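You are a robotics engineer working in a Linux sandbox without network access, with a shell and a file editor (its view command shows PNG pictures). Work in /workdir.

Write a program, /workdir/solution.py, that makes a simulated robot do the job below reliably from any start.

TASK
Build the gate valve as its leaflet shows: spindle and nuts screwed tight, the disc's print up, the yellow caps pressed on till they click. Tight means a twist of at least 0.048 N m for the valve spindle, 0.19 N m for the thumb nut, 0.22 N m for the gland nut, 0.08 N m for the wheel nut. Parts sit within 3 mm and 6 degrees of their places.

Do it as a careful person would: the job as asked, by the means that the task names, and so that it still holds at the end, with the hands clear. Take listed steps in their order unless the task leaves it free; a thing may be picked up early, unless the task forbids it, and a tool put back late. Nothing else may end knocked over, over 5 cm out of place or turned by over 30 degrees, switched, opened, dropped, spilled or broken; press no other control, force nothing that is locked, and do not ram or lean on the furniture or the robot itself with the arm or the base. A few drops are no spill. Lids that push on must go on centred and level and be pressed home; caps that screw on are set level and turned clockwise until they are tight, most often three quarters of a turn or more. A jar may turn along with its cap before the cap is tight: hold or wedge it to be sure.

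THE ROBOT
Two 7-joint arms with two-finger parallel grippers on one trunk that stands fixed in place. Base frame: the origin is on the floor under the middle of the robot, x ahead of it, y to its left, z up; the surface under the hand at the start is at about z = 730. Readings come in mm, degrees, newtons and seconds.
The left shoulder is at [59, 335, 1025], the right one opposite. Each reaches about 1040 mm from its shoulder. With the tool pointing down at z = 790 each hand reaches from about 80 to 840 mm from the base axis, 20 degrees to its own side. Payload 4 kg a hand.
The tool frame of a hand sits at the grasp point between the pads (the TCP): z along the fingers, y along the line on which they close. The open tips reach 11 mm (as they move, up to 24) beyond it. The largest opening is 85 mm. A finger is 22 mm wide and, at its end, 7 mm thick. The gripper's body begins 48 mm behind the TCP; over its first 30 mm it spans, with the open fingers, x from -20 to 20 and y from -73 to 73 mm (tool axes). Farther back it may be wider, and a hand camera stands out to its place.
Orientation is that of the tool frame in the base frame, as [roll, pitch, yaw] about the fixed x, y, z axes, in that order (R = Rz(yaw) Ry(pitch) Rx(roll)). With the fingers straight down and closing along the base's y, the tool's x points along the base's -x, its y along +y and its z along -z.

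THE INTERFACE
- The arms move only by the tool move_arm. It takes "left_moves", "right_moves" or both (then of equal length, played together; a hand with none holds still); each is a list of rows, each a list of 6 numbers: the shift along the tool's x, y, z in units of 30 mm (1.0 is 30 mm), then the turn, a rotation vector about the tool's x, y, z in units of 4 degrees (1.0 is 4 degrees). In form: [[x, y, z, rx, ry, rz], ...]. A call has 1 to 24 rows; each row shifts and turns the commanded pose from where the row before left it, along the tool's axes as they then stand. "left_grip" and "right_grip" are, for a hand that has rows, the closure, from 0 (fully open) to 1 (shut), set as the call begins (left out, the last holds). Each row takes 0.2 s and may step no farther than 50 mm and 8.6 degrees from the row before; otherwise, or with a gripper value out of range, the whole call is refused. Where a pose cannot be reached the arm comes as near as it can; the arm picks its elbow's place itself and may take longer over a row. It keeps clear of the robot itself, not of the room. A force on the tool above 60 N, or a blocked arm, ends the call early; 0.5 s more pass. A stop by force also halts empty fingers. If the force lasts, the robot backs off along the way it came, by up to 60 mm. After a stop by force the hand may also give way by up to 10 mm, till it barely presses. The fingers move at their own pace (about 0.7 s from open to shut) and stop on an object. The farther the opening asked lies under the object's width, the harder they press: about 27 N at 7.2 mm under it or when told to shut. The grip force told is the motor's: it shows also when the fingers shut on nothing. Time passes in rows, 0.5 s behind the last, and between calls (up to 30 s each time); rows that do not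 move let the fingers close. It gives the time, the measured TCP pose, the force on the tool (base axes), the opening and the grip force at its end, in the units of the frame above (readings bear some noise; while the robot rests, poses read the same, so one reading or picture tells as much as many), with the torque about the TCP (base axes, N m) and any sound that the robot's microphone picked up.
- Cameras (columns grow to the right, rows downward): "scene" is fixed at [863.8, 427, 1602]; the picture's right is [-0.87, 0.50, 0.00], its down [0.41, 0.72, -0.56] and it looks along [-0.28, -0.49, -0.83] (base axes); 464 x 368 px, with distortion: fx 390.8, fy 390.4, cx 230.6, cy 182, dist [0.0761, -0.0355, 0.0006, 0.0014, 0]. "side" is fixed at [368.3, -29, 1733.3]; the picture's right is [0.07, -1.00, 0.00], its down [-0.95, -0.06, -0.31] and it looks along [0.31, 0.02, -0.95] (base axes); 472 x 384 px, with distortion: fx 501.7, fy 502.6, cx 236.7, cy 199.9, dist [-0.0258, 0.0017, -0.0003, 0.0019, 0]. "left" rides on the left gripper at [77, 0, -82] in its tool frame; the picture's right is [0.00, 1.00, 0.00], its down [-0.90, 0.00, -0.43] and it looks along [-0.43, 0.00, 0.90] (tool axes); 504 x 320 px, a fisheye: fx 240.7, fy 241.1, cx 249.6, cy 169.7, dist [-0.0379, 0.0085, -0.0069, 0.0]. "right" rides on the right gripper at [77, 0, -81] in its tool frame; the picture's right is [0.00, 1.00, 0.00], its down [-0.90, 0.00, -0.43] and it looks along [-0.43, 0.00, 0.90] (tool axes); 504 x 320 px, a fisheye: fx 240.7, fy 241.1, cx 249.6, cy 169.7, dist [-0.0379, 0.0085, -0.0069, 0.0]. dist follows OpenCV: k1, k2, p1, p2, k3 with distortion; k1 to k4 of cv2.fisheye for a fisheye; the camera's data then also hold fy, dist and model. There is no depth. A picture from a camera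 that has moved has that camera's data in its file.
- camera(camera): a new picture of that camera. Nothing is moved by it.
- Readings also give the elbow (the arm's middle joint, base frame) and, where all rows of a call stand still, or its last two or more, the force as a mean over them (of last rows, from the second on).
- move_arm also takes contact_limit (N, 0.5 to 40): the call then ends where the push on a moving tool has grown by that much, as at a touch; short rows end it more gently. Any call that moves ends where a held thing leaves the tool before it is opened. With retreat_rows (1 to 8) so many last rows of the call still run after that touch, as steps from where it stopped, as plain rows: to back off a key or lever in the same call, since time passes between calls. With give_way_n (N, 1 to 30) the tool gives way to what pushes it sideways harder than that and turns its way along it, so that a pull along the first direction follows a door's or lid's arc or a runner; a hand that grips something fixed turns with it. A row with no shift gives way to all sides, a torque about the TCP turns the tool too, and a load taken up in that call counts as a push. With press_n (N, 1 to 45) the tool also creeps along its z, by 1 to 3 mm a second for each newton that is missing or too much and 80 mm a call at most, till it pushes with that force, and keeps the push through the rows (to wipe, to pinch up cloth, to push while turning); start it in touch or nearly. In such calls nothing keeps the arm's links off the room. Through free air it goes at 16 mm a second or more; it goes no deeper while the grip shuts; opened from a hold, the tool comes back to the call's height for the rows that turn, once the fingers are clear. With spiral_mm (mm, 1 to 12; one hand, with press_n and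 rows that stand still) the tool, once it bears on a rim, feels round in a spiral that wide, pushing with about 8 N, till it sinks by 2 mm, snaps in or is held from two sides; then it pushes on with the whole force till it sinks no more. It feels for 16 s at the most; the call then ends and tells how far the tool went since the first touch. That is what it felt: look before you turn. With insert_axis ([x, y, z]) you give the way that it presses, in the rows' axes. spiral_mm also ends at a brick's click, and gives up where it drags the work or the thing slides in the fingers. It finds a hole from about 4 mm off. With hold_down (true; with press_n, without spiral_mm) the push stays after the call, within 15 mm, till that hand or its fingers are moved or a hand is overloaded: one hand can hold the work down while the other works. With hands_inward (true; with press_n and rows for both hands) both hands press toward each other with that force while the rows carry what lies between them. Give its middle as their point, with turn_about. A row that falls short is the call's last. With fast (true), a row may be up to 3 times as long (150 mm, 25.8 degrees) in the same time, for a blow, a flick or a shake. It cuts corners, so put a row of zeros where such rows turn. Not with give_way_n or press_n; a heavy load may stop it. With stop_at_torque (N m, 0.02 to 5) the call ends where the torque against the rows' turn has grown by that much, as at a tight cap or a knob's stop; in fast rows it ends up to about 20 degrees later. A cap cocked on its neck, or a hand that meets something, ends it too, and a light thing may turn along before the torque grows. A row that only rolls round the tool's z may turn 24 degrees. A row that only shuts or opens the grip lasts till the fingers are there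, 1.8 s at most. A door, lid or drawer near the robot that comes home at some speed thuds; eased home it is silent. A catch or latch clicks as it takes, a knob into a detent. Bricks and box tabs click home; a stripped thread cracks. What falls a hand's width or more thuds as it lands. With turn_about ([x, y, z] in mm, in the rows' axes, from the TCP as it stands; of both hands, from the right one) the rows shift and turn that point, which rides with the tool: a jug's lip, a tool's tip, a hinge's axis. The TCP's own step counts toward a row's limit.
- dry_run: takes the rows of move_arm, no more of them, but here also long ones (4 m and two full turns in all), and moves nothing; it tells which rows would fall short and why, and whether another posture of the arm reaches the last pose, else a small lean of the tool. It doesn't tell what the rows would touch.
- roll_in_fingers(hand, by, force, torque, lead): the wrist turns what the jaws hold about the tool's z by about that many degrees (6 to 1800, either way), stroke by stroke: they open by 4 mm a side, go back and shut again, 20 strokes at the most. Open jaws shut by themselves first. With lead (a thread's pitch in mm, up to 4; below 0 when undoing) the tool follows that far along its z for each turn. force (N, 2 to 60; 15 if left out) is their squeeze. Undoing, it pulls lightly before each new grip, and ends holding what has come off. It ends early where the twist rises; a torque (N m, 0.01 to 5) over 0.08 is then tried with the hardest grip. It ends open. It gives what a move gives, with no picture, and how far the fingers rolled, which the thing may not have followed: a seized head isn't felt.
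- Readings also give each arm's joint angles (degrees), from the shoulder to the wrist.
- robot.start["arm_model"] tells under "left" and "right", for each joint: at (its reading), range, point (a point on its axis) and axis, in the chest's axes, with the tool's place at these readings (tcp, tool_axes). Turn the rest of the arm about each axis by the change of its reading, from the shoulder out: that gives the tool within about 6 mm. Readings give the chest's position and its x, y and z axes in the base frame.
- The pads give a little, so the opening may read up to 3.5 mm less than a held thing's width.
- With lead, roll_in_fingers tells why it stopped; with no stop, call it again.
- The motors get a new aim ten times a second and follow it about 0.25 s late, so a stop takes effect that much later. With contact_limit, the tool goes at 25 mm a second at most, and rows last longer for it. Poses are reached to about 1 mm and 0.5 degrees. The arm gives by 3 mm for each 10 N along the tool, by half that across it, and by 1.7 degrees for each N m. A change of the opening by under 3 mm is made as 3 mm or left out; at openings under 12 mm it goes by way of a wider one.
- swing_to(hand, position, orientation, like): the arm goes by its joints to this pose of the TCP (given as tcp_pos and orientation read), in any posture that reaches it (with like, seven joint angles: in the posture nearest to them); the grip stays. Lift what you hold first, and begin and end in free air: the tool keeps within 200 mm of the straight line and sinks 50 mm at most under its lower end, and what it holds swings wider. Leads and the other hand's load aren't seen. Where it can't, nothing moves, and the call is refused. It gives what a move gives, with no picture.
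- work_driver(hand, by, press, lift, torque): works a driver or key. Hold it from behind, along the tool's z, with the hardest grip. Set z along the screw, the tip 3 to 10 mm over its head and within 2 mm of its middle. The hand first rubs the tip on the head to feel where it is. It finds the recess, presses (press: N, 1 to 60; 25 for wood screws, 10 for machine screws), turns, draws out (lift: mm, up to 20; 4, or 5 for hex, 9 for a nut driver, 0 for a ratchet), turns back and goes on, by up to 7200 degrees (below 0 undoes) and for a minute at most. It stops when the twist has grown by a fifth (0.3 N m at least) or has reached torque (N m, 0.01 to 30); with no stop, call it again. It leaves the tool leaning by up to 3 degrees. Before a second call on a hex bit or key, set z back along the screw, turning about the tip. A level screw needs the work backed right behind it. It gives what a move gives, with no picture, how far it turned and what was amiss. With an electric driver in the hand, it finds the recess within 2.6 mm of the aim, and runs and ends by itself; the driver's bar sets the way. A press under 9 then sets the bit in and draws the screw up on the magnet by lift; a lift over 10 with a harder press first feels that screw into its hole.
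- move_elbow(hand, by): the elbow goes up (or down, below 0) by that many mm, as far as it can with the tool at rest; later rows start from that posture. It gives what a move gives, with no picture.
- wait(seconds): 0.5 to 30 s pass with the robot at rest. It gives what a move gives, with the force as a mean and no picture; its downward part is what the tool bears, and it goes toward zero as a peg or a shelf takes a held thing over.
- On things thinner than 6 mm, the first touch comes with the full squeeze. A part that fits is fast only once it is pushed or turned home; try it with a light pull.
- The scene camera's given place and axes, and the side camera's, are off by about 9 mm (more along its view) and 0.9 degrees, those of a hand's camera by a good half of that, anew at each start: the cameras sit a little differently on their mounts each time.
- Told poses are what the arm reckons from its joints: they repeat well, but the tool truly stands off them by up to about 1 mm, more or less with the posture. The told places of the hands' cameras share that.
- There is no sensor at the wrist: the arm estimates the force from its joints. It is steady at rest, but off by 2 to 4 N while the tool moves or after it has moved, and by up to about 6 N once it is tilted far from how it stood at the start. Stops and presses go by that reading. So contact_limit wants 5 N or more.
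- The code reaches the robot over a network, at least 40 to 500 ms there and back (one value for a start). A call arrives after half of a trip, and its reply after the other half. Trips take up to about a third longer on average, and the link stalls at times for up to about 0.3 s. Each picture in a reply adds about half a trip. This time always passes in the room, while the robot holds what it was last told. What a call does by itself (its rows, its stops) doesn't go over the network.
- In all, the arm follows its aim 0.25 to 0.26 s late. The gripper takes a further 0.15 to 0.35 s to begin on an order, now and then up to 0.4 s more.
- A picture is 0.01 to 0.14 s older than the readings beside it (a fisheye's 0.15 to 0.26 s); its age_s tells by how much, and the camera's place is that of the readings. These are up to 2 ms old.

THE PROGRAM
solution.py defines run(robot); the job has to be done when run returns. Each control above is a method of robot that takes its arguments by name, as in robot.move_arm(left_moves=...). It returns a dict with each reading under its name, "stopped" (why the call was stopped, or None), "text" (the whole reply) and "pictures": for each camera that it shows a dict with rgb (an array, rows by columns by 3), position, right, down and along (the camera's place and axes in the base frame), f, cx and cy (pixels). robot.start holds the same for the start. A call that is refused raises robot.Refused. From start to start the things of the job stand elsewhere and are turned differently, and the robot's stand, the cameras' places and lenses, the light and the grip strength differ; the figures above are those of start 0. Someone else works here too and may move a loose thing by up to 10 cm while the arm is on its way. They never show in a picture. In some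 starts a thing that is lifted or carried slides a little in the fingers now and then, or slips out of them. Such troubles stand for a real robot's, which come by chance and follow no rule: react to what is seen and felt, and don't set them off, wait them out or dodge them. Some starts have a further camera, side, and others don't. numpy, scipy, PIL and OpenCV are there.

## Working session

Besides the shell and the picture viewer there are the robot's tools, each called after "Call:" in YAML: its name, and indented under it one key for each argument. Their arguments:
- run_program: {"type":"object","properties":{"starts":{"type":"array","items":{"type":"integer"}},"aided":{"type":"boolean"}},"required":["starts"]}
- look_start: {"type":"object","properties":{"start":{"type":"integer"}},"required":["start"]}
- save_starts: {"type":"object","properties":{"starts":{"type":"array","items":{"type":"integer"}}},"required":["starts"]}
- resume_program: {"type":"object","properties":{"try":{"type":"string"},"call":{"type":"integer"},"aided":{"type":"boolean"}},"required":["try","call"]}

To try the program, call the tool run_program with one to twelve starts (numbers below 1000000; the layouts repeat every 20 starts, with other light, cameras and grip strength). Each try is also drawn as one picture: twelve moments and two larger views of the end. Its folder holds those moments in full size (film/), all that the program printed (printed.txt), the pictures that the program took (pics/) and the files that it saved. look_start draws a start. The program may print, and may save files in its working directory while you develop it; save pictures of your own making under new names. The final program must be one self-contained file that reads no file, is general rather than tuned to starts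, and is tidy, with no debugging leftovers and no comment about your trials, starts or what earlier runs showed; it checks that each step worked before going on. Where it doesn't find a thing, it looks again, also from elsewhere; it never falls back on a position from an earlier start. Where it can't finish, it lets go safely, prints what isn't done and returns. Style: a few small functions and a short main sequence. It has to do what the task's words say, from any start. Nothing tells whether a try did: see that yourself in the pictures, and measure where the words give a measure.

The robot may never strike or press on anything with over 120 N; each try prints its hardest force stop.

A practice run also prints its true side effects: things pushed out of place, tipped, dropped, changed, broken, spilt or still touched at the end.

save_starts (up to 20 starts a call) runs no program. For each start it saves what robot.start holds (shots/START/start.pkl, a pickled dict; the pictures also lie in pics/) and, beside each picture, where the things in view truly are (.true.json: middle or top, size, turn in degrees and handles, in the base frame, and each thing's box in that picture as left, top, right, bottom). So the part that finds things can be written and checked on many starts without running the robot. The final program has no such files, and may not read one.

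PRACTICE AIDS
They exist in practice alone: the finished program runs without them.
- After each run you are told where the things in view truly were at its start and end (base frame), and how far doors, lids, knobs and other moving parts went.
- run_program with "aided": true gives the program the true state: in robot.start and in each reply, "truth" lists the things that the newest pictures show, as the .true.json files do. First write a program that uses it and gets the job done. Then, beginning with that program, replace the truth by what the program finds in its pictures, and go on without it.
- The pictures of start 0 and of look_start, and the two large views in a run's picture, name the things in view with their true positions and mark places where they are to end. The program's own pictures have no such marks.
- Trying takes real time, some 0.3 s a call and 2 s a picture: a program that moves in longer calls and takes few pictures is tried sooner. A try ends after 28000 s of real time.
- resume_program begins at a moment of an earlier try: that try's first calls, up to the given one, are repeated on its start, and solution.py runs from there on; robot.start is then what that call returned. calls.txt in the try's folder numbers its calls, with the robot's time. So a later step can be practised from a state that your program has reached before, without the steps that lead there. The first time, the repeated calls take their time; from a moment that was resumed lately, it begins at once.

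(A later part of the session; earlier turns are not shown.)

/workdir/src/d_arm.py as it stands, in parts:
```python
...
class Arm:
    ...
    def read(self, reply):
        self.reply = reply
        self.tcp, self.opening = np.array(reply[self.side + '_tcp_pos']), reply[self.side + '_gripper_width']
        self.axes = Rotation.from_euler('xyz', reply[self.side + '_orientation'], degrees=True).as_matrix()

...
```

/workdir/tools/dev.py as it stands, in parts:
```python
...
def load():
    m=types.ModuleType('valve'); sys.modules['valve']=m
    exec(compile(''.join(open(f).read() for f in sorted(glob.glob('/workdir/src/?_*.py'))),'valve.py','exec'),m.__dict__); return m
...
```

```bash
cd /workdir; cat tools/dev.py; cat tools/drop1.py; cat /tmp/dr.py; cat tools/slides.py; nproc; free -g
```

```text
"""development harness: loads the sources, logs calls, keeps pictures and checkpoints"""
import sys,pickle,time,glob,os,types
import numpy as np
def load():
    m=types.ModuleType('valve'); sys.modules['valve']=m
    exec(compile(''.join(open(f).read() for f in sorted(glob.glob('/workdir/src/?_*.py'))),'valve.py','exec'),m.__dict__); return m
np.set_printoptions(suppress=True,precision=2,linewidth=170)
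def odd(r): return [l[:230] for l in r['text'].split('\n') if l and not l.startswith(('left','right','chest','time','force stops','stops so far'))]
class Spy:
    def __init__(s,robot,n0=0): s.r=robot; s.start=robot.start; s.Refused=robot.Refused; s.n=n0; s.t=robot.start.get('time_s',0); s.log=open('log.txt','w',buffering=1); s.truth=None
    def __getattr__(s,k):
        if k.startswith('__'): raise AttributeError(k)
        f=getattr(s.r,k)
        def call(**a):
            try: r=f(**a)
            except s.Refused as e: s.n+=1; print(s.n,'REFUSED',k,str(e)[:200]); raise
            s.n+=1; s.t=r.get('time_s',s.t)
            if 'truth' in r: s.truth=r['truth']
            h=a.get('hand') or ('left' if 'left_moves' in a else 'right')
            if k!='camera':
                g=lambda q,n=1:' '.join(f'{v:.{n}f}' for v in r[h+'_'+q])
                opt={q:(round(v,2) if isinstance(v,float) else v) for q,v in a.items() if q not in('left_moves','right_moves','hand','position','orientation','like','insert_axis')}
                print(s.n,f"t{s.t:.1f}",k,h,len(a.get(h+'_moves',[])),opt,'p',g('tcp_pos'),'o',g('orientation'),'F',g('force'),'T',g('torque',2),'w',r[h+'_gripper_width'],'g',r[h+'_gripper_force'],'q',g('joint angles',0),*odd(r),file=s.log)
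            else: print(s.n,'camera',a['camera'],file=s.log)
            return r
        return call
def keep(m,robot):
    """saves every view as v###.pkl"""
    look=m.Arm.look
    def spy(arm):
        v=look(arm); v.n=robot.n; pickle.dump(dict(pic=v.lens,cit=arm.camera_in_tool,w=arm.opening,mount=arm.mount,side=arm.side),open(f'v{robot.n:04d}.pkl','wb')); return v
    m.Arm.look=spy
def view(m,path,mount=None):
    d=pickle.load(open(path,'rb')); return m.View(d['pic'],d['cit'],d['w'],d['mount'] if mount is None else mount)
def overlay(v,outs,s=2,at=None,half=60,mask=False,text=None):
    import cv2
    im=v.rgb.astype(np.uint8).copy()
    if mask: im[v.clear==0]=im[v.clear==0]//2+np.array([0,0,90],np.uint8)
    im=cv2.resize(im,None,fx=s,fy=s,interpolation=cv2.INTER_CUBIC)
    for o in outs:
        for u in v.project(o[:,:3]): cv2.circle(im,(int((u[0]+.5)*s),int((u[1]+.5)*s)),1,(0,255,0),-1)
    if at is not None:
        u=v.project(np.array([at[:3]],float))[0]; im=cv2.getRectSubPix(im,(2*half*s,2*half*s),(float((u[0]+.5)*s),float((u[1]+.5)*s)))
    if text: cv2.putText(im,text,(2,12),0,0.45,(255,0,255),1)
    return im
def save(ims,name='m.png',cols=None):
    from PIL import Image
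    cols=cols or len(ims); h=max(i.shape[0] for i in ims); w=max(i.shape[1] for i in ims); W=np.zeros((h*((len(ims)+cols-1)//cols),w*cols,3),np.uint8)
    for k,i in enumerate(ims): W[(k//cols)*h:(k//cols)*h+i.shape[0],(k%cols)*w:(k%cols)*w+i.shape[1]]=i
    Image.fromarray(W).save('/workdir/view/'+name)
def checkpoint(robot,arms,name):
    rs=[a.robot for a in arms]
    for a in arms: a.robot=None; a.reply={k:v for k,v in a.reply.items() if k!='pictures'}
    pickle.dump((robot.n,arms),open(f'ck_{name}.pkl','wb'))
    for a,r in zip(arms,rs): a.robot=r
    print(f'== {name}: call {robot.n} t{robot.t:.0f}')
def restore(robot,path):
    n,arms=pickle.load(open('/workdir/runs/'+path,'rb')); robot.n=n
    for a in arms: a.robot=robot
    return arms
def truth(robot,*names):
    r=robot.camera(camera='scene'); print('   truth',[(t['name'][-8:],*[int(c) for c in t['centre']],int(t['yaw']),t['tilt']) for t in r.get('truth',[]) if t['name'] in names and abs(t['centre'][0]-740)<40 and abs(t['centre'][1]+20)<90])
def st(A,tag):
    print(f"{tag} #{A.robot.n} t{A.robot.t:.0f} at{A.at} F{A.force} T{A.torque} w{A.opening}",*odd(A.reply))
import sys; sys.path.insert(0,'/workdir/tools')
import dev,harness,pickle,traceback,numpy as np
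NAMES={'wedge':'gate wedge','spindle':'valve spindle','gasket':'bonnet gasket','thrust washer':'thrust washer','packing ring':'packing ring','bonnet':'valve bonnet','washer':'bonnet washer','thumb nut':'thumb nut','cap':'stud cap','gland':'packing gland','gland nut':'gland nut','disc':'wheel disc','wheel nut':'wheel nut','handwheel':'spare handwheel'}
def main(robot):
    m=dev.load(); robot=dev.Spy(robot); say=harness.instrument(m,robot)
    rng=np.random.default_rng(int(abs(robot.start['left_tcp_pos'][0])*10))
    arms={side:m.Arm(robot,side,parts) for side,parts in m.make_kit().items()}
    known=[]; out=open('drops.txt','w',buffering=1)
    for side in ('right','left'):
        for a in arms.values(): a.park()
        pickle.dump(robot.camera(camera='scene')['pictures']['scene'],open(f's{robot.n:04d}.pkl','wb'))
        m.survey(arms[side])
    steps=[s for s in m.LEAFLET if s.side=='right']+[s for s in m.LEAFLET if s.side=='left'][::-1]
    for step in steps:
        arm=arms[step.side]; part=next(p for p in arm.parts if p.name==step.name); say('====',step.name)
        try:
            for o in arms.values():
                if o is not arm: o.park()
            heading=m.fetch(arm,part,step.headings); origin=part.pose.copy()
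            low=rng.random()<0.6; goal=arm.on_valve(step.y,0)[:3]-(35,0,0)
            if part.name in('spindle','wedge','bonnet'):
                arm.cross(goal,m.attitude(heading),m.CRUISE); n=arm.look().n; arm.travel(origin[:3]+40*m.UP+(part.name=='bonnet')*-20*m.UP,m.grips(arm,part,[heading])[0][0]); say('inhand',n,arm.point)
            h=886 if part.name in('wedge',) else 815; front=[655,-20+80*arm.sign]
            def path():
                if low: return arm.rows_to([*arm.at[:2],h])+arm.rows_to([*front,h])+arm.rows_to([*front,m.CRUISE],m.attitude(heading))+arm.rows_to([*goal[:2],m.CRUISE])
                return arm.rows_to([*arm.at[:2],m.CRUISE])+arm.rows_to([*goal[:2],m.CRUISE],m.attitude(heading))
            rows=path(); k=int(rng.integers(0,max(1,len(rows)-1)))
            if k: arm.play(rows[:k])
            at=arm.at.copy(); arm.load=None
            r=robot.move_arm(**{arm.side+'_moves':rows[k:k+4],arm.side+'_grip':float(1-min(part.width+12,85)/85)}); arm.read(r); arm.settle(1.0); heard='thud' in r['text']
            part.pose=None; arm.point=m.pinch_at(20); arm.move([*arm.at[:2],m.CRUISE]); arm.park()
            r=robot.camera(camera='scene'); pickle.dump(r['pictures']['scene'],open(f's{robot.n:04d}.pkl','wb')); sn=robot.n
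            arm.grip(60); v=arm.look_at((*at[:2],730),950,-20*arm.sign,25)
            name=NAMES[part.name.rstrip(' 123')]; slots=[p.pose for p in arm.parts if p.pose is not None]+[q for nm,q in known if nm==name]
            c=[t for t in robot.truth+r['truth'] if t['name']==name and all(np.hypot(*(np.array(t['centre'][:2])-q[:2]))>5 for q in slots)]
            if not c: print(part.name,'|',low,at.round(),'| not in truth',sn,v.n,file=out); continue
            t=c[0]; p=np.array(t['centre']); known.append((name,p)); n2=0
            if 480<p[0]<830 and abs(p[1])<450 and p[2]>720:
                near=np.hypot(p[0]-740,p[1]+20)<110
                n2=arm.look_at(p+[*rng.uniform(-8,8,2),0],880 if near else max(815,p[2]+50,885*(part.name!='wedge' and part.name!='spindle' and arm.side=='left' and p[0]>670 and p[1]>130)),-20*arm.sign,38).n
            print(part.name,'|',int(low),at.round(),'|',p,t['yaw'],t['tilt'],t['foot_top_z'],'| floor',m.floor_under(arm,np.r_[p,0]),'| views',sn,v.n,n2,file=out)
        except Exception as e:
            print(part.name,'| error',repr(e),file=out)
            try: arm.load=None; m.put_back(arm)
            except Exception: traceback.print_exc(file=sys.stdout); break
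    print('end',robot.n,robot.t)
import glob,re,collections,numpy as np
D=collections.defaultdict(list)
for r in sorted(glob.glob('runs/039_*')):
    for l in open(r+'/drops.txt'):
        f=[x.strip() for x in l.split('|')]; name=f[0].rstrip(' 123')
        if len(f)<5: D[name].append('?' if 'not in' in l else 'ERR'+f[1][14:50]); continue
        low=f[1][0]; at=np.array(re.search(r'\[(.*)\]',f[1])[1].split(),float)
        g=re.match(r'\[(.*?)\] (\S+) (\S+) \[(.*?),',f[2]); p=np.array(g[1].split(),float); tilt=int(g[3]); foot=float(g[4])
        D[name].append(f"{'L' if low=='1' else 'H'}{(at[2]-730)/10:.0f}:t{tilt}/z{foot-730:.0f}/d{np.hypot(*(p-at)[:2]):.0f}")
for k,v in D.items(): print(k,' '.join(sorted(v)))
import sys,glob,re,pickle,numpy as np
for r in sorted(glob.glob('/workdir/runs/'+sys.argv[1]+'*')):
    out=[]; name=None; first=False
    for l in open(r+'/trace.txt'):
        w=l.split()
        if w[2]=='fetch': name=l.split('fetch ')[1].split(' w')[0]; first=True
        elif w[2]=='fit' and first:
            first=False; d=[float(x) for x in re.search(r'd\[(.*?)\]',l).group(1).split()]; s=float(w[-1][1:])
            if np.hypot(*d[:2])>1.6 or s<0.7: out.append(f'{name} {d[0]:.1f},{d[1]:.1f} s{s}')
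    print(r[-2:],' | '.join(out))
2
               total        used        free      shared  buff/cache   available
Mem:               3           0           3           0           0           3
Swap:              0           0           0
```

```bash
cd /workdir; grep -H "left the tool" runs/0{1,2,3}*/log.txt | cut -c1-330; echo; python3 /tmp/dr.py; for r in 034 035 036 037 038; do python3 tools/slides.py $r; done 2>&1 | cut -c1-200
```

```text
runs/035_start30/log.txt:487 t1134.3 move_arm left 24 {'left_grip': 1.0} p 732.9 35.3 862.6 o -179.9 -38.4 -22.4 F -4.6 2.6 5.2 T 0.21 0.08 -0.09 w 32.4 g 6.8 q 23 47 -1 84 10 10 -11 stopped in row 12 (left hand): the held thing left the tool; the commanded pose is now the measured one
runs/037_start46/log.txt:669 t1545.4 move_arm left 12 {} p 708.5 98.3 1007.6 o 179.8 -37.7 -24.1 F 0.2 -1.4 0.2 T 0.17 0.31 0.24 w 0.0 g 21.1 q 19 31 2 84 -11 28 14 heard: thud stopped in row 10 (left hand): the held thing left the tool; the commanded pose is now the measured one
runs/037_start50/log.txt:916 t2123.8 move_arm left 11 {} p 698.3 207.3 1006.2 o 179.6 -38.0 -19.7 F 1.6 -1.4 -2.1 T -0.03 0.13 0.19 w 0.0 g 20.4 q 5 27 -3 92 -16 25 25 heard: thud stopped in row 6 (left hand): the held thing left the tool; the commanded pose is now the measured one
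runs/038_start56/log.txt:82 t146.6 move_arm left 11 {} p 763.5 243.2 1029.2 o 179.7 -38.0 -17.2 F -0.9 -0.6 -0.2 T 0.24 0.08 -0.19 w 0.0 g 27.7 q 4 33 1 77 -17 34 25 stopped in row 4 (left hand): the held thing left the tool; the commanded pose is now the measured one
runs/038_start62/log.txt:846 t1694.6 move_arm right 4 {} p 559.6 -269.3 795.4 o -179.7 -38.1 20.0 F 3.6 -0.7 0.6 T 0.07 0.52 0.38 w 0.0 g 29.8 q -32 50 -43 130 -27 -30 59 stopped in row 4 (right hand): the held thing left the tool; the commanded pose is now the measured one

washer H21:t0/z18/d17 H26:t0/z0/d170 H26:t0/z0/d88 H26:t0/z8/d135 H26:t148/z-1/d94 H4:t0/z18/d119 H4:t180/z18/d18 H8:t0/z0/d62 H8:t180/z18/d20 L15:t180/z0/d19 L19:t0/z0/d1 L26:t180/z0/d18 L26:t180/z8/d83 L8:t0/z0/d44 L8:t0/z0/d58 L8:t0/z0/d59
thumb nut H17:t0/z18/d12 H17:t0/z18/d4 H26:t180/z18/d27 H26:t48/z-7/d112 H3:t0/z18/d2 L18:t180/z9/d53 L22:t0/z0/d26 L22:t180/z0/d74 L22:t90/z-1/d39 L26:t0/z0/d179 L26:t180/z0/d60 L8:t0/z0/d10 L8:t0/z0/d3 L8:t180/z0/d11 L8:t28/z14/d59 L9:t180/z0/d138
cap ? ? ? ? ? ? ? ? ? H26:t180/z-730/d664 L17:t139/z-4/d36 L6:t0/z0/d59 L6:t0/z18/d10 L8:t0/z0/d254 L8:t90/z-3/d161 L9:t0/z18/d53
gland ERR'the fingers did not get down to the H25:t0/z0/d217 H26:t76/z-7/d9 H3:t0/z18/d3 L13:t8/z-1/d7 L21:t180/z0/d208 L21:t180/z0/d23 L25:t76/z-6/d127
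gland nut ? ? ? ? ? ? ? ?
handwheel ? H14:t0/z0/d5 H22:t0/z0/d1 H26:t180/z0/d52 H9:t0/z0/d7 L13:t17/z-3/d1 L26:t180/z0/d57 L26:t90/z0/d43
disc H17:t18/z17/d17 H25:t26/z-1/d130 H26:t0/z-684/d523 L13:t180/z0/d7 L25:t118/z-3/d134 L8:t22/z0/d42 L9:t0/z0/d64 L9:t0/z18/d68
wheel nut ? ? ? ? ? ? ? ?
packing ring ? ? ? ERR'the packing ring 1 was not seen fro ERR'the packing ring 2 was not seen fro ERR'the packing ring 3 was not seen fro H25:t0/z18/d81 H25:t180/z8/d66 H26:t0/z18/d58 H26:t0/z8/d91 H26:t180/z8/d132 H4:t0/z24/d2 L17:t140/z-2/d57 L17:t27/z-1/d17 L21:t0/z0/d18 L26:t180/z0/d166 L4:t90/z16/d13 L6:t180/z18/d26 L8:t0/z0/d4 L8:t0/z0/d89 L8:t0/z0/d98 L8:t0/z6/d25 L8:t180/z0/d55 L9:t0/z0/d44
bonnet ? ERR'the bonnet was not found') H18:t0/z0/d6 H25:t106/z-21/d54 H26:t0/z-730/d579 L12:t106/z-31/d72 L13:t15/z-4/d12 L8:t4/z-1/d47
thrust washer ERR'the hand has no room at the thrust  ERR'the hand has no room at the thrust  ERR'the hand has no room at the thrust  ERR'the hand has no room at the thrust  ERR'the hand has no room at the thrust  ERR'the hand has no room at the thrust  ERR'the hand has no room at the thrust  ERR'the hand has no room at the thrust 
gasket ? ERR'the gasket was not found') H13:t0/z27/d8 H26:t11/z10/d62 H26:t22/z-6/d9 L4:t0/z27/d1 L8:t11/z11/d60 L8:t8/z-3/d53
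spindle H18:t0/z18/d2 H22:t93/z12/d65 H26:t93/z-8/d137 H6:t0/z18/d1 H6:t93/z12/d69 L13:t88/z10/d55 L8:t106/z-10/d115 L8:t93/z-8/d35
wedge H22:t111/z7/d40 H26:t87/z-687/d538 H6:t115/z12/d41 L12:t90/z18/d84 L16:t69/z-3/d64 L16:t71/z-3/d93 L16:t83/z-2/d86 L22:t86/z-3/d131
21 
22 
23 
24 
25 
26 
27 
28 
29 
30 
43 
44 
45 
46 
47 
48 
49 
50 
51 
52 
53 
44 
45 
46 
47 
48 
49 
50 
51 
54 wedge -0.2,-0.6 s0.35 | thrust -1.3,-1.2 s0.89 | packing ring 1 -0.1,-1.2 s0.59 | packing ring 2 -0.7,-0.6 s0.67 | packing ring 3 0.3,-1.0 s0.61
55 packing ring 2 -0.3,-0.1 s0.68 | handwheel 0.2,-0.4 s0.6
56 
57 washer 1 -0.5,-0.7 s0.68 | packing ring 1 -0.1,-0.9 s0.65 | packing ring 2 -0.5,-0.8 s0.62 | packing ring 3 0.0,-1.0 s0.62
58 packing ring 1 -0.4,0.1 s0.65 | packing ring 2 -0.1,0.3 s0.62 | packing ring 3 0.1,0.0 s0.65
59 
60 gasket -1.4,2.0 s0.46 | bonnet 1.6,-1.6 s0.69 | bonnet 1.0,-1.5 s0.67 | bonnet 1.0,-1.7 s0.67 | packing ring 2 -0.7,-1.1 s0.6 | packing ring 3 -0.3,-1.1 s0.52
61 bonnet 0.7,-1.2 s0.6 | packing ring 1 -0.2,-0.2 s0.62 | packing ring 3 0.5,-0.6 s0.67
62 packing ring 1 -0.4,-0.1 s0.61 | packing ring 2 0.2,-0.3 s0.56 | packing ring 3 -0.0,-0.1 s0.52
63 packing ring 2 0.2,-0.7 s0.59
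64 gasket 0.2,-0.7 s0.16 | thumb nut 2 0.5,-1.6 s0.79
65 packing ring 1 -0.6,-0.9 s0.58 | packing ring 2 -0.4,-0.9 s0.55 | packing ring 3 -0.4,-0.2 s0.64
```

```bash
cd /workdir; ls runs/038_start56 | grep -v "^v0\|^t0\|^ck" ; cat runs/038_start56/printed.txt | cut -c1-400 | head -60; cat shots/0/pics/*scene*.true.json | python3 -c "
import json,sys
d=json.load(sys.stdin)
for t in (d if isinstance(d,list) else d.get('things',d)): print(t)
" | cut -c1-330
```

```text
calls.txt
film
film.png
log.txt
pics
printed.txt
solution.py
src.py
trace.txt
#82 the spindle slipped out of the fingers; trying again
174 REFUSED swing_to it found no way there; nothing moved
#178 the spindle was not seen from close by; trying again
186 REFUSED swing_to it found no way there; nothing moved
199 REFUSED swing_to it found no way there; nothing moved
213 REFUSED swing_to it found no way there; nothing moved
228 REFUSED swing_to it found no way there; nothing moved
242 REFUSED swing_to it found no way there; nothing moved
#247 the spindle was not seen from close by; trying again
255 REFUSED swing_to it found no way there; nothing moved
269 REFUSED swing_to it found no way there; nothing moved
304 REFUSED swing_to it found no way there; nothing moved
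318 REFUSED swing_to it found no way there; nothing moved
#324 the spindle was not seen from close by
#326 Stopped: the spindle could not be put on. Not done: spindle, gasket, thrust washer, bonnet, washer 1, washer 2, thumb nut 1, thumb nut 2, cap 1, cap 2, packing ring 1, packing ring 2, packing ring 3, gland, gland nut, handwheel, disc, wheel nut.
end #331 t556
{'name': 'gate wedge', 'centre': [735.0, 276.0, 785.0], 'size': [19.0, 40.0, 74.0], 'yaw': -96.0, 'tilt': 2, 'foot_top_z': [747.0, 823.0], 'box': [235, 310, 257, 330]}
{'name': 'thrust washer', 'centre': [724.0, 163.0, 757.0], 'size': [22.0, 22.0, 3.0], 'yaw': -96.0, 'tilt': 0, 'foot_top_z': [756.0, 759.0], 'box': [219, 271, 229, 281]}
{'name': 'bonnet gasket', 'centre': [571.0, 238.0, 758.0], 'size': [138.0, 58.0, 3.0], 'yaw': -96.0, 'tilt': 0, 'foot_top_z': [757.0, 760.0], 'box': [281, 244, 319, 301]}
{'name': 'valve bonnet', 'centre': [621.0, 33.0, 762.0], 'size': [138.0, 58.0, 65.0], 'yaw': -76.0, 'tilt': 0, 'foot_top_z': [730.0, 795.0], 'box': [215, 197, 256, 236]}
{'name': 'bonnet washer', 'centre': [744.0, -276.0, 757.0], 'size': [18.0, 18.0, 2.0], 'yaw': -110.0, 'tilt': 0, 'foot_top_z': [756.0, 758.0], 'box': [138, 143, 144, 148]}
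{'name': 'bonnet washer', 'centre': [692.0, -257.0, 757.0], 'size': [18.0, 18.0, 2.0], 'yaw': -110.0, 'tilt': 0, 'foot_top_z': [756.0, 758.0], 'box': [158, 140, 164, 146]}
{'name': 'packing ring', 'centre': [660.0, 283.0, 757.0], 'size': [18.0, 18.0, 6.0], 'yaw': -96.0, 'tilt': 0, 'foot_top_z': [754.0, 760.0], 'box': [273, 304, 281, 313]}
{'name': 'packing ring', 'centre': [654.0, 229.0, 757.0], 'size': [18.0, 18.0, 6.0], 'yaw': -96.0, 'tilt': 0, 'foot_top_z': [754.0, 760.0], 'box': [262, 282, 270, 290]}
{'name': 'packing ring', 'centre': [648.0, 176.0, 757.0], 'size': [18.0, 18.0, 6.0], 'yaw': -96.0, 'tilt': 0, 'foot_top_z': [754.0, 760.0], 'box': [251, 260, 260, 269]}
{'name': 'packing gland', 'centre': [640.0, -238.0, 754.0], 'size': [23.0, 23.0, 13.0], 'yaw': -110.0, 'tilt': 0, 'foot_top_z': [748.0, 761.0], 'box': [176, 137, 185, 145]}
{'name': 'spare handwheel', 'centre': [611.0, -122.0, 734.0], 'size': [58.0, 52.0, 9.0], 'yaw': -49.0, 'tilt': 0, 'foot_top_z': [730.0, 739.0], 'box': [199, 162, 219, 180]}
{'name': 'wheel disc', 'centre': [622.0, -288.0, 757.0], 'size': [28.0, 28.0, 2.0], 'yaw': -110.0, 'tilt': 0, 'foot_top_z': [756.0, 758.0], 'box': [174, 123, 184, 131]}
{'name': 'valve spindle', 'centre': [730.0, 216.0, 807.0], 'size': [18.0, 18.0, 118.0], 'yaw': -96.0, 'tilt': 0, 'foot_top_z': [748.0, 866.0], 'box': [229, 279, 238, 299]}
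{'name': 'thumb nut', 'centre': [725.0, -326.0, 755.0], 'size': [25.0, 25.0, 14.0], 'yaw': -110.0, 'tilt': 0, 'foot_top_z': [748.0, 762.0], 'box': [136, 127, 145, 136]}
{'name': 'stud cap', 'centre': [706.0, -377.0, 755.0], 'size': [15.0, 15.0, 15.0], 'yaw': -110.0, 'tilt': 0, 'foot_top_z': [748.0, 763.0], 'box': [137, 115, 142, 121]}
{'name': 'thumb nut', 'centre': [673.0, -307.0, 755.0], 'size': [25.0, 25.0, 14.0], 'yaw': -110.0, 'tilt': 0, 'foot_top_z': [748.0, 762.0], 'box': [155, 124, 164, 133]}
```

View /workdir/start0/pics/000_side.png

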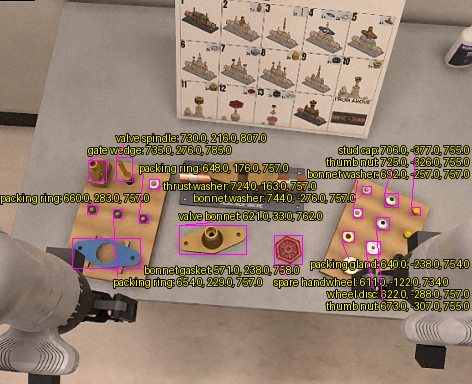

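```bash
cd /workdir; for x in "037_start46 74 82" "038_start56 76 84" "038_start60 76 86" "037_start46 664 670" "037_start50 911 917" "038_start62 841 848"; do set -- $x; echo "== $1"; awk -v a=$2 -v b=$3 '$1>=a && $1<=b' runs/$1/log.txt | cut -c1-260 | sed 's/ q [-0-9 ]*/ /'; done
```

```text
== 037_start46
74 t126.0 move_arm left 10 {'contact_limit': 15} p 754.0 244.5 900.9 o 179.9 -38.1 -33.9 F 0.4 -1.2 1.5 T 0.21 0.55 0.12 w 23.2 g 0.0 
75 camera left
76 t126.9 move_arm left 1 {} p 754.2 244.4 901.3 o 179.9 -38.1 -33.9 F 0.4 -1.2 1.4 T 0.20 0.54 0.12 w 23.2 g 0.1 
77 t129.9 move_arm left 12 {'contact_limit': 12} p 753.7 244.1 855.7 o 179.9 -38.1 -33.9 F -0.6 -1.1 -0.4 T 0.02 0.17 0.12 w 23.2 g 0.0 
78 t131.1 move_arm left 3 {'contact_limit': 9} p 753.5 244.1 851.1 o 179.9 -38.1 -33.9 F -0.2 -0.3 0.0 T 0.09 0.24 0.31 w 23.2 g 0.0 
79 t132.3 move_arm left 1 {'left_grip': 1.0} p 753.5 244.2 851.3 o 179.9 -38.1 -33.9 F -0.2 -0.3 0.3 T 0.08 0.23 0.32 w 10.0 g 25.7 
80 t134.7 move_arm left 9 {} p 754.6 243.8 887.1 o 180.0 -38.0 -34.0 F -1.2 0.2 -1.6 T -0.20 0.08 -0.06 w 5.6 g 24.2 
81 t136.0 move_arm left 1 {'left_grip': 0.74} p 754.7 243.8 887.2 o 180.0 -38.0 -34.0 F -1.2 0.0 -0.8 T -0.21 0.08 -0.05 w 22.0 g 0.0 
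82 t137.9 move_arm left 3 {} p 755.6 243.9 1002.7 o 179.9 -38.0 -34.0 F -1.2 1.1 0.0 T -0.21 0.02 -0.01 w 22.0 g 0.1 
== 038_start56
76 camera left
77 t137.1 move_arm left 1 {} p 764.4 245.2 899.9 o -179.7 -38.1 -17.5 F -1.8 -0.3 1.1 T 0.30 0.02 -0.05 w 23.2 g 0.1 
78 t139.9 move_arm left 11 {'contact_limit': 12} p 764.3 245.0 856.2 o 179.7 -38.0 -17.1 F -0.3 -0.8 1.4 T 0.24 0.13 -0.25 w 23.2 g 0.0 
79 t141.2 move_arm left 3 {'contact_limit': 9} p 764.4 244.5 851.5 o 179.7 -38.0 -17.1 F -0.9 -0.9 0.6 T 0.24 -0.08 -0.13 w 23.2 g 0.1 
80 t142.6 move_arm left 1 {'left_grip': 1.0} p 764.5 244.4 851.4 o 179.7 -38.0 -17.1 F -0.9 -0.9 0.5 T 0.22 -0.09 -0.14 w 10.0 g 35.9 
81 t145.2 move_arm left 10 {} p 764.0 243.6 887.0 o 179.7 -38.0 -17.1 F -0.8 -0.1 -2.4 T 0.12 -0.11 -0.39 w 10.0 g 35.7 
82 t146.6 move_arm left 11 {} p 763.5 243.2 1029.2 o 179.7 -38.0 -17.2 F -0.9 -0.6 -0.2 T 0.24 0.08 -0.19 w 0.0 g 27.7 stopped in row 4 (left hand): the held thing left the tool; the commanded pose is now the measured one
83 t148.1 move_arm left 1 {'left_grip': 0.74} p 763.7 243.0 1029.4 o 179.7 -38.0 -17.1 F -0.9 -1.1 -0.1 T 0.29 0.06 -0.14 w 22.1 g 0.0 
84 t149.1 move_arm left 1 {} p 763.6 243.2 1003.9 o 179.7 -38.0 -17.1 F -1.9 0.1 -0.3 T 0.18 -0.08 -0.31 w 22.1 g 0.1 
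== 038_start60
76 t158.5 move_arm left 3 {'left_grip': 0.73} p 721.3 216.8 946.5 o -179.9 -38.1 -6.3 F 1.7 0.2 1.6 T 0.15 0.49 -0.04 w 23.2 g 0.0 
77 t161.5 move_arm left 10 {'contact_limit': 15} p 720.6 216.3 901.4 o -179.9 -38.1 -6.3 F 2.8 -0.4 1.3 T 0.25 0.44 -0.02 w 23.2 g 0.0 
78 camera left
79 t163.3 move_arm left 1 {} p 720.6 216.3 901.4 o -179.9 -38.1 -6.3 F 2.8 -0.4 1.2 T 0.25 0.46 -0.03 w 23.2 g 0.1 
80 t166.6 move_arm left 12 {'contact_limit': 12} p 720.8 216.1 855.7 o -179.9 -38.1 -6.3 F 3.5 -1.6 0.5 T 0.02 0.49 -0.10 w 23.2 g 0.0 
81 t168.2 move_arm left 3 {'contact_limit': 9} p 720.9 216.3 850.8 o -179.9 -38.1 -6.3 F 4.8 1.0 0.4 T -0.03 0.59 -0.05 w 23.2 g 0.0 
82 t169.7 move_arm left 1 {'left_grip': 1.0} p 720.9 216.2 850.8 o -179.9 -38.1 -6.3 F 4.8 1.0 0.4 T -0.01 0.58 -0.04 w 9.9 g 22.9 
83 t172.4 move_arm left 9 {} p 721.3 216.1 886.6 o -179.9 -38.1 -6.3 F 1.9 2.0 -0.9 T -0.13 0.24 -0.19 w 7.2 g 22.9 
84 t176.3 move_arm left 11 {} p 696.1 -20.4 1087.6 o -179.9 -37.9 -0.2 F 1.8 -0.8 0.7 T 0.09 0.42 -0.03 w 6.8 g 22.9 
85 t177.6 move_arm left 1 {} p 696.1 -20.0 1087.7 o -179.9 -37.9 -0.2 F 1.8 -1.5 1.0 T 0.24 0.43 -0.03 w 6.8 g 22.6 
86 t180.5 move_arm left 6 {} p 721.1 214.5 1086.3 o 179.8 -38.1 -6.1 F 2.2 -0.1 0.3 T -0.04 0.48 -0.08 w 6.8 g 23.0 
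== 037_start46
664 t1537.0 move_arm left 1 {} p 676.8 259.6 809.0 o -179.8 -38.1 -20.1 F -1.1 -1.7 0.0 T 0.20 -0.02 0.26 w 30.8 g 0.0 
665 t1539.0 move_arm left 7 {'contact_limit': 12} p 677.0 260.0 781.4 o -179.9 -38.1 -20.1 F -2.8 -0.4 -0.6 T -0.06 -0.26 0.22 w 30.8 g 0.2 
666 t1540.1 move_arm left 3 {'contact_limit': 9} p 677.1 259.5 776.9 o -179.8 -38.2 -20.1 F -2.1 -0.4 0.8 T 0.23 0.11 0.09 w 30.8 g 0.2 
667 t1541.5 move_arm left 1 {'left_grip': 1.0} p 677.1 259.6 776.9 o -179.8 -38.1 -20.1 F -2.1 -0.4 0.8 T 0.24 0.11 0.09 w 17.6 g 26.1 
668 t1542.9 move_arm left 4 {} p 677.0 259.3 791.2 o -179.8 -38.2 -20.1 F -1.8 -1.1 -0.1 T 0.36 -0.02 0.07 w 17.6 g 26.3 
669 t1545.4 move_arm left 12 {} p 708.5 98.3 1007.6 o 179.8 -37.7 -24.1 F 0.2 -1.4 0.2 T 0.17 0.31 0.24 w 0.0 g 21.1 heard: thud stopped in row 10 (left hand): the held thing left the tool; the commanded pose is now the measured one
670 t1547.0 move_arm left 1 {'left_grip': 0.74} p 708.6 98.3 1007.5 o 179.9 -37.8 -24.1 F 0.6 -0.7 0.5 T 0.01 0.20 0.13 w 22.0 g 0.0 
== 037_start50
911 t2115.2 move_arm left 1 {} p 696.9 210.4 807.9 o 179.6 -38.1 -19.8 F 0.8 -0.7 -1.1 T 0.00 -0.03 0.06 w 30.8 g 0.0 
912 t2117.4 move_arm left 7 {'contact_limit': 12} p 696.9 209.9 781.0 o 179.6 -38.1 -19.8 F 0.7 -0.2 -1.1 T -0.17 -0.06 0.16 w 30.8 g 0.1 
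913 t2118.8 move_arm left 3 {'contact_limit': 9} p 697.1 210.2 776.8 o 179.7 -38.1 -19.8 F 0.9 -0.3 -1.2 T -0.15 -0.02 0.18 w 30.8 g 0.0 
914 t2120.4 move_arm left 1 {'left_grip': 1.0} p 697.2 210.6 776.9 o 179.7 -38.1 -19.8 F 1.6 0.6 -1.4 T -0.14 -0.04 0.15 w 17.6 g 24.8 
915 t2122.0 move_arm left 4 {} p 698.1 210.5 790.8 o 179.7 -38.1 -19.8 F 1.5 -1.8 -3.2 T -0.05 -0.01 0.03 w 17.6 g 24.9 
916 t2123.8 move_arm left 11 {} p 698.3 207.3 1006.2 o 179.6 -38.0 -19.7 F 1.6 -1.4 -2.1 T -0.03 0.13 0.19 w 0.0 g 20.4 heard: thud stopped in row 6 (left hand): the held thing left the tool; the commanded pose is now the measured one
917 t2125.2 move_arm left 1 {'left_grip': 0.74} p 698.3 207.2 1006.6 o 179.7 -38.1 -19.8 F 1.5 -0.9 -1.7 T -0.08 0.16 0.10 w 21.8 g 0.1 heard: thud
== 038_start62
841 camera right
842 t1688.6 move_arm right 1 {} p 558.3 -269.8 803.4 o 179.9 -37.8 20.2 F 3.2 -2.0 -0.3 T 0.40 0.43 0.29 w 48.3 g 0.0 
843 t1690.1 move_arm right 5 {'contact_limit': 12} p 559.1 -269.7 785.8 o 179.9 -37.8 20.2 F 3.9 -1.2 0.4 T 0.38 0.53 0.32 w 48.0 g 0.0 
844 t1691.3 move_arm right 3 {'contact_limit': 9} p 559.0 -269.5 780.9 o 179.9 -37.8 20.2 F 4.0 0.2 0.1 T 0.16 0.48 0.24 w 48.0 g 0.1 
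845 t1692.9 move_arm right 1 {'right_grip': 1.0} p 559.0 -269.4 781.0 o -179.8 -38.1 20.0 F 5.9 -0.5 -0.4 T 0.28 0.51 0.32 w 33.3 g 40.0 
846 t1694.6 move_arm right 4 {} p 559.6 -269.3 795.4 o -179.7 -38.1 20.0 F 3.6 -0.7 0.6 T 0.07 0.52 0.38 w 0.0 g 29.8 stopped in row 4 (right hand): the held thing left the tool; the commanded pose is now the measured one
847 t1695.7 move_arm right 1 {'right_grip': 0.74} p 559.5 -269.2 795.3 o -179.7 -38.1 20.0 F 3.8 -0.7 0.7 T 0.08 0.54 0.37 w 22.1 g 0.1 
848 t1697.4 move_arm right 5 {} p 558.9 -269.4 1004.9 o -179.7 -38.1 20.0 F 3.0 -1.8 -1.2 T 0.56 0.37 0.22 w 22.1 g 0.0 
```

```bash
cd /workdir; cat > tools/carry.py <<'E'
import sys,glob,re,collections
for r in sorted(glob.glob('/workdir/runs/03[4-9]*')+glob.glob('/workdir/runs/04*')+glob.glob('/workdir/runs/05*')):
    try: L=open(r+'/log.txt').read().split('\n')
    except: continue
    hold={}; n=0; ev=[]
    for l in L:
        g=re.match(r'(\d+) t(\S+) (\S+) (\S+) (\d+) (\{.*?\}) p (\S+) (\S+) (\S+) .* w (\S+) g (\S+)',l)
        if not g: continue
        k,t,_,h,rows,opt,x,y,z,w,f=g.groups(); z=float(z); w=float(w); opt=eval(opt); t=float(t)
        if h+'_grip' in opt:
            if opt[h+'_grip']==1.0 and w>3 and int(rows)<=3 and not(690<float(x)<790 and abs(float(y)+20)<90): hold[h]=dict(w=w,z=z,t=t,k=k,lift=False,last=w)
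            else: hold.pop(h,None)
        elif h in hold:
            H=hold[h]
            if z>H['z']+8 and not H['lift']: H['lift']=True; n+=1
            if abs(w-H['last'])>0.7: ev.append(f"[grasp{n} #{k} w{H['w']}->{w} dt{t-H['t']:.1f} dz{z-H['z']:.0f}]")
            H['last']=w
    print(r[-11:],n,*ev)
E
python3 tools/carry.py
```

```text
034_start21 9 [grasp7 #377 w25.6->24.8 dt64.8 dz160]
034_start22 7 [grasp3 #200 w58.1->56.3 dt82.6 dz228]
034_start23 10 [grasp3 #184 w58.1->57.0 dt55.0 dz67] [grasp9 #548 w25.5->28.0 dt94.1 dz106] [grasp9 #562 w25.5->24.8 dt116.3 dz256]
034_start24 8 [grasp6 #334 w25.6->24.8 dt63.2 dz165] [grasp7 #394 w25.6->24.8 dt59.6 dz118] [grasp8 #467 w25.6->24.8 dt31.6 dz117]
034_start25 8 [grasp7 #367 w25.6->24.8 dt45.0 dz161]
035_start26 8
035_start27 8
035_start28 6
035_start29 8
035_start30 9 [grasp5 #296 w25.6->24.4 dt128.1 dz254]
035_start43 8
036_start44 2
036_start45 2
036_start46 2
036_start47 2
036_start48 2
036_start49 2
036_start50 2
036_start51 2
036_start52 2
036_start53 2
037_start44 5
037_start45 20 [grasp2 #80 w10.1->7.2 dt2.8 dz37]
037_start46 20 [grasp2 #80 w10.0->5.6 dt2.4 dz36] [grasp14 #669 w17.6->0.0 dt3.9 dz231]
037_start47 19
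037_start48 20 [grasp5 #260 w25.6->24.8 dt53.0 dz168] [grasp17 #846 w34.4->33.2 dt22.4 dz124]
037_start49 19
037_start50 22 [grasp3 #156 w58.1->57.3 dt5.2 dz228] [grasp15 #916 w17.6->0.0 dt3.4 dz229]
037_start51 19
038_start54 19 [grasp16 #761 w34.1->33.3 dt20.1 dz124]
038_start55 19
038_start56 2 [grasp2 #82 w10.0->0.0 dt4.0 dz178]
038_start57 19
038_start58 19
038_start59 1
038_start60 22 [grasp2 #83 w9.9->7.2 dt2.7 dz36] [grasp6 #277 w25.5->24.7 dt32.3 dz127] [grasp7 #376 w25.5->24.7 dt11.6 dz203]
038_start61 19
038_start62 20 [grasp16 #846 w33.3->0.0 dt1.7 dz14]
038_start63 19 [grasp16 #766 w34.0->33.2 dt20.1 dz124]
038_start64 20 [grasp3 #157 w58.1->57.0 dt5.3 dz229]
038_start65 19 [grasp18 #843 w28.0->27.2 dt7.5 dz176]
/039_start0 18
/039_start1 18
039_start10 18 [grasp15 #396 w25.6->24.8 dt11.7 dz125]
039_start14 18
/039_start3 18
/039_start5 17
/039_start7 13
/039_start8 18
```

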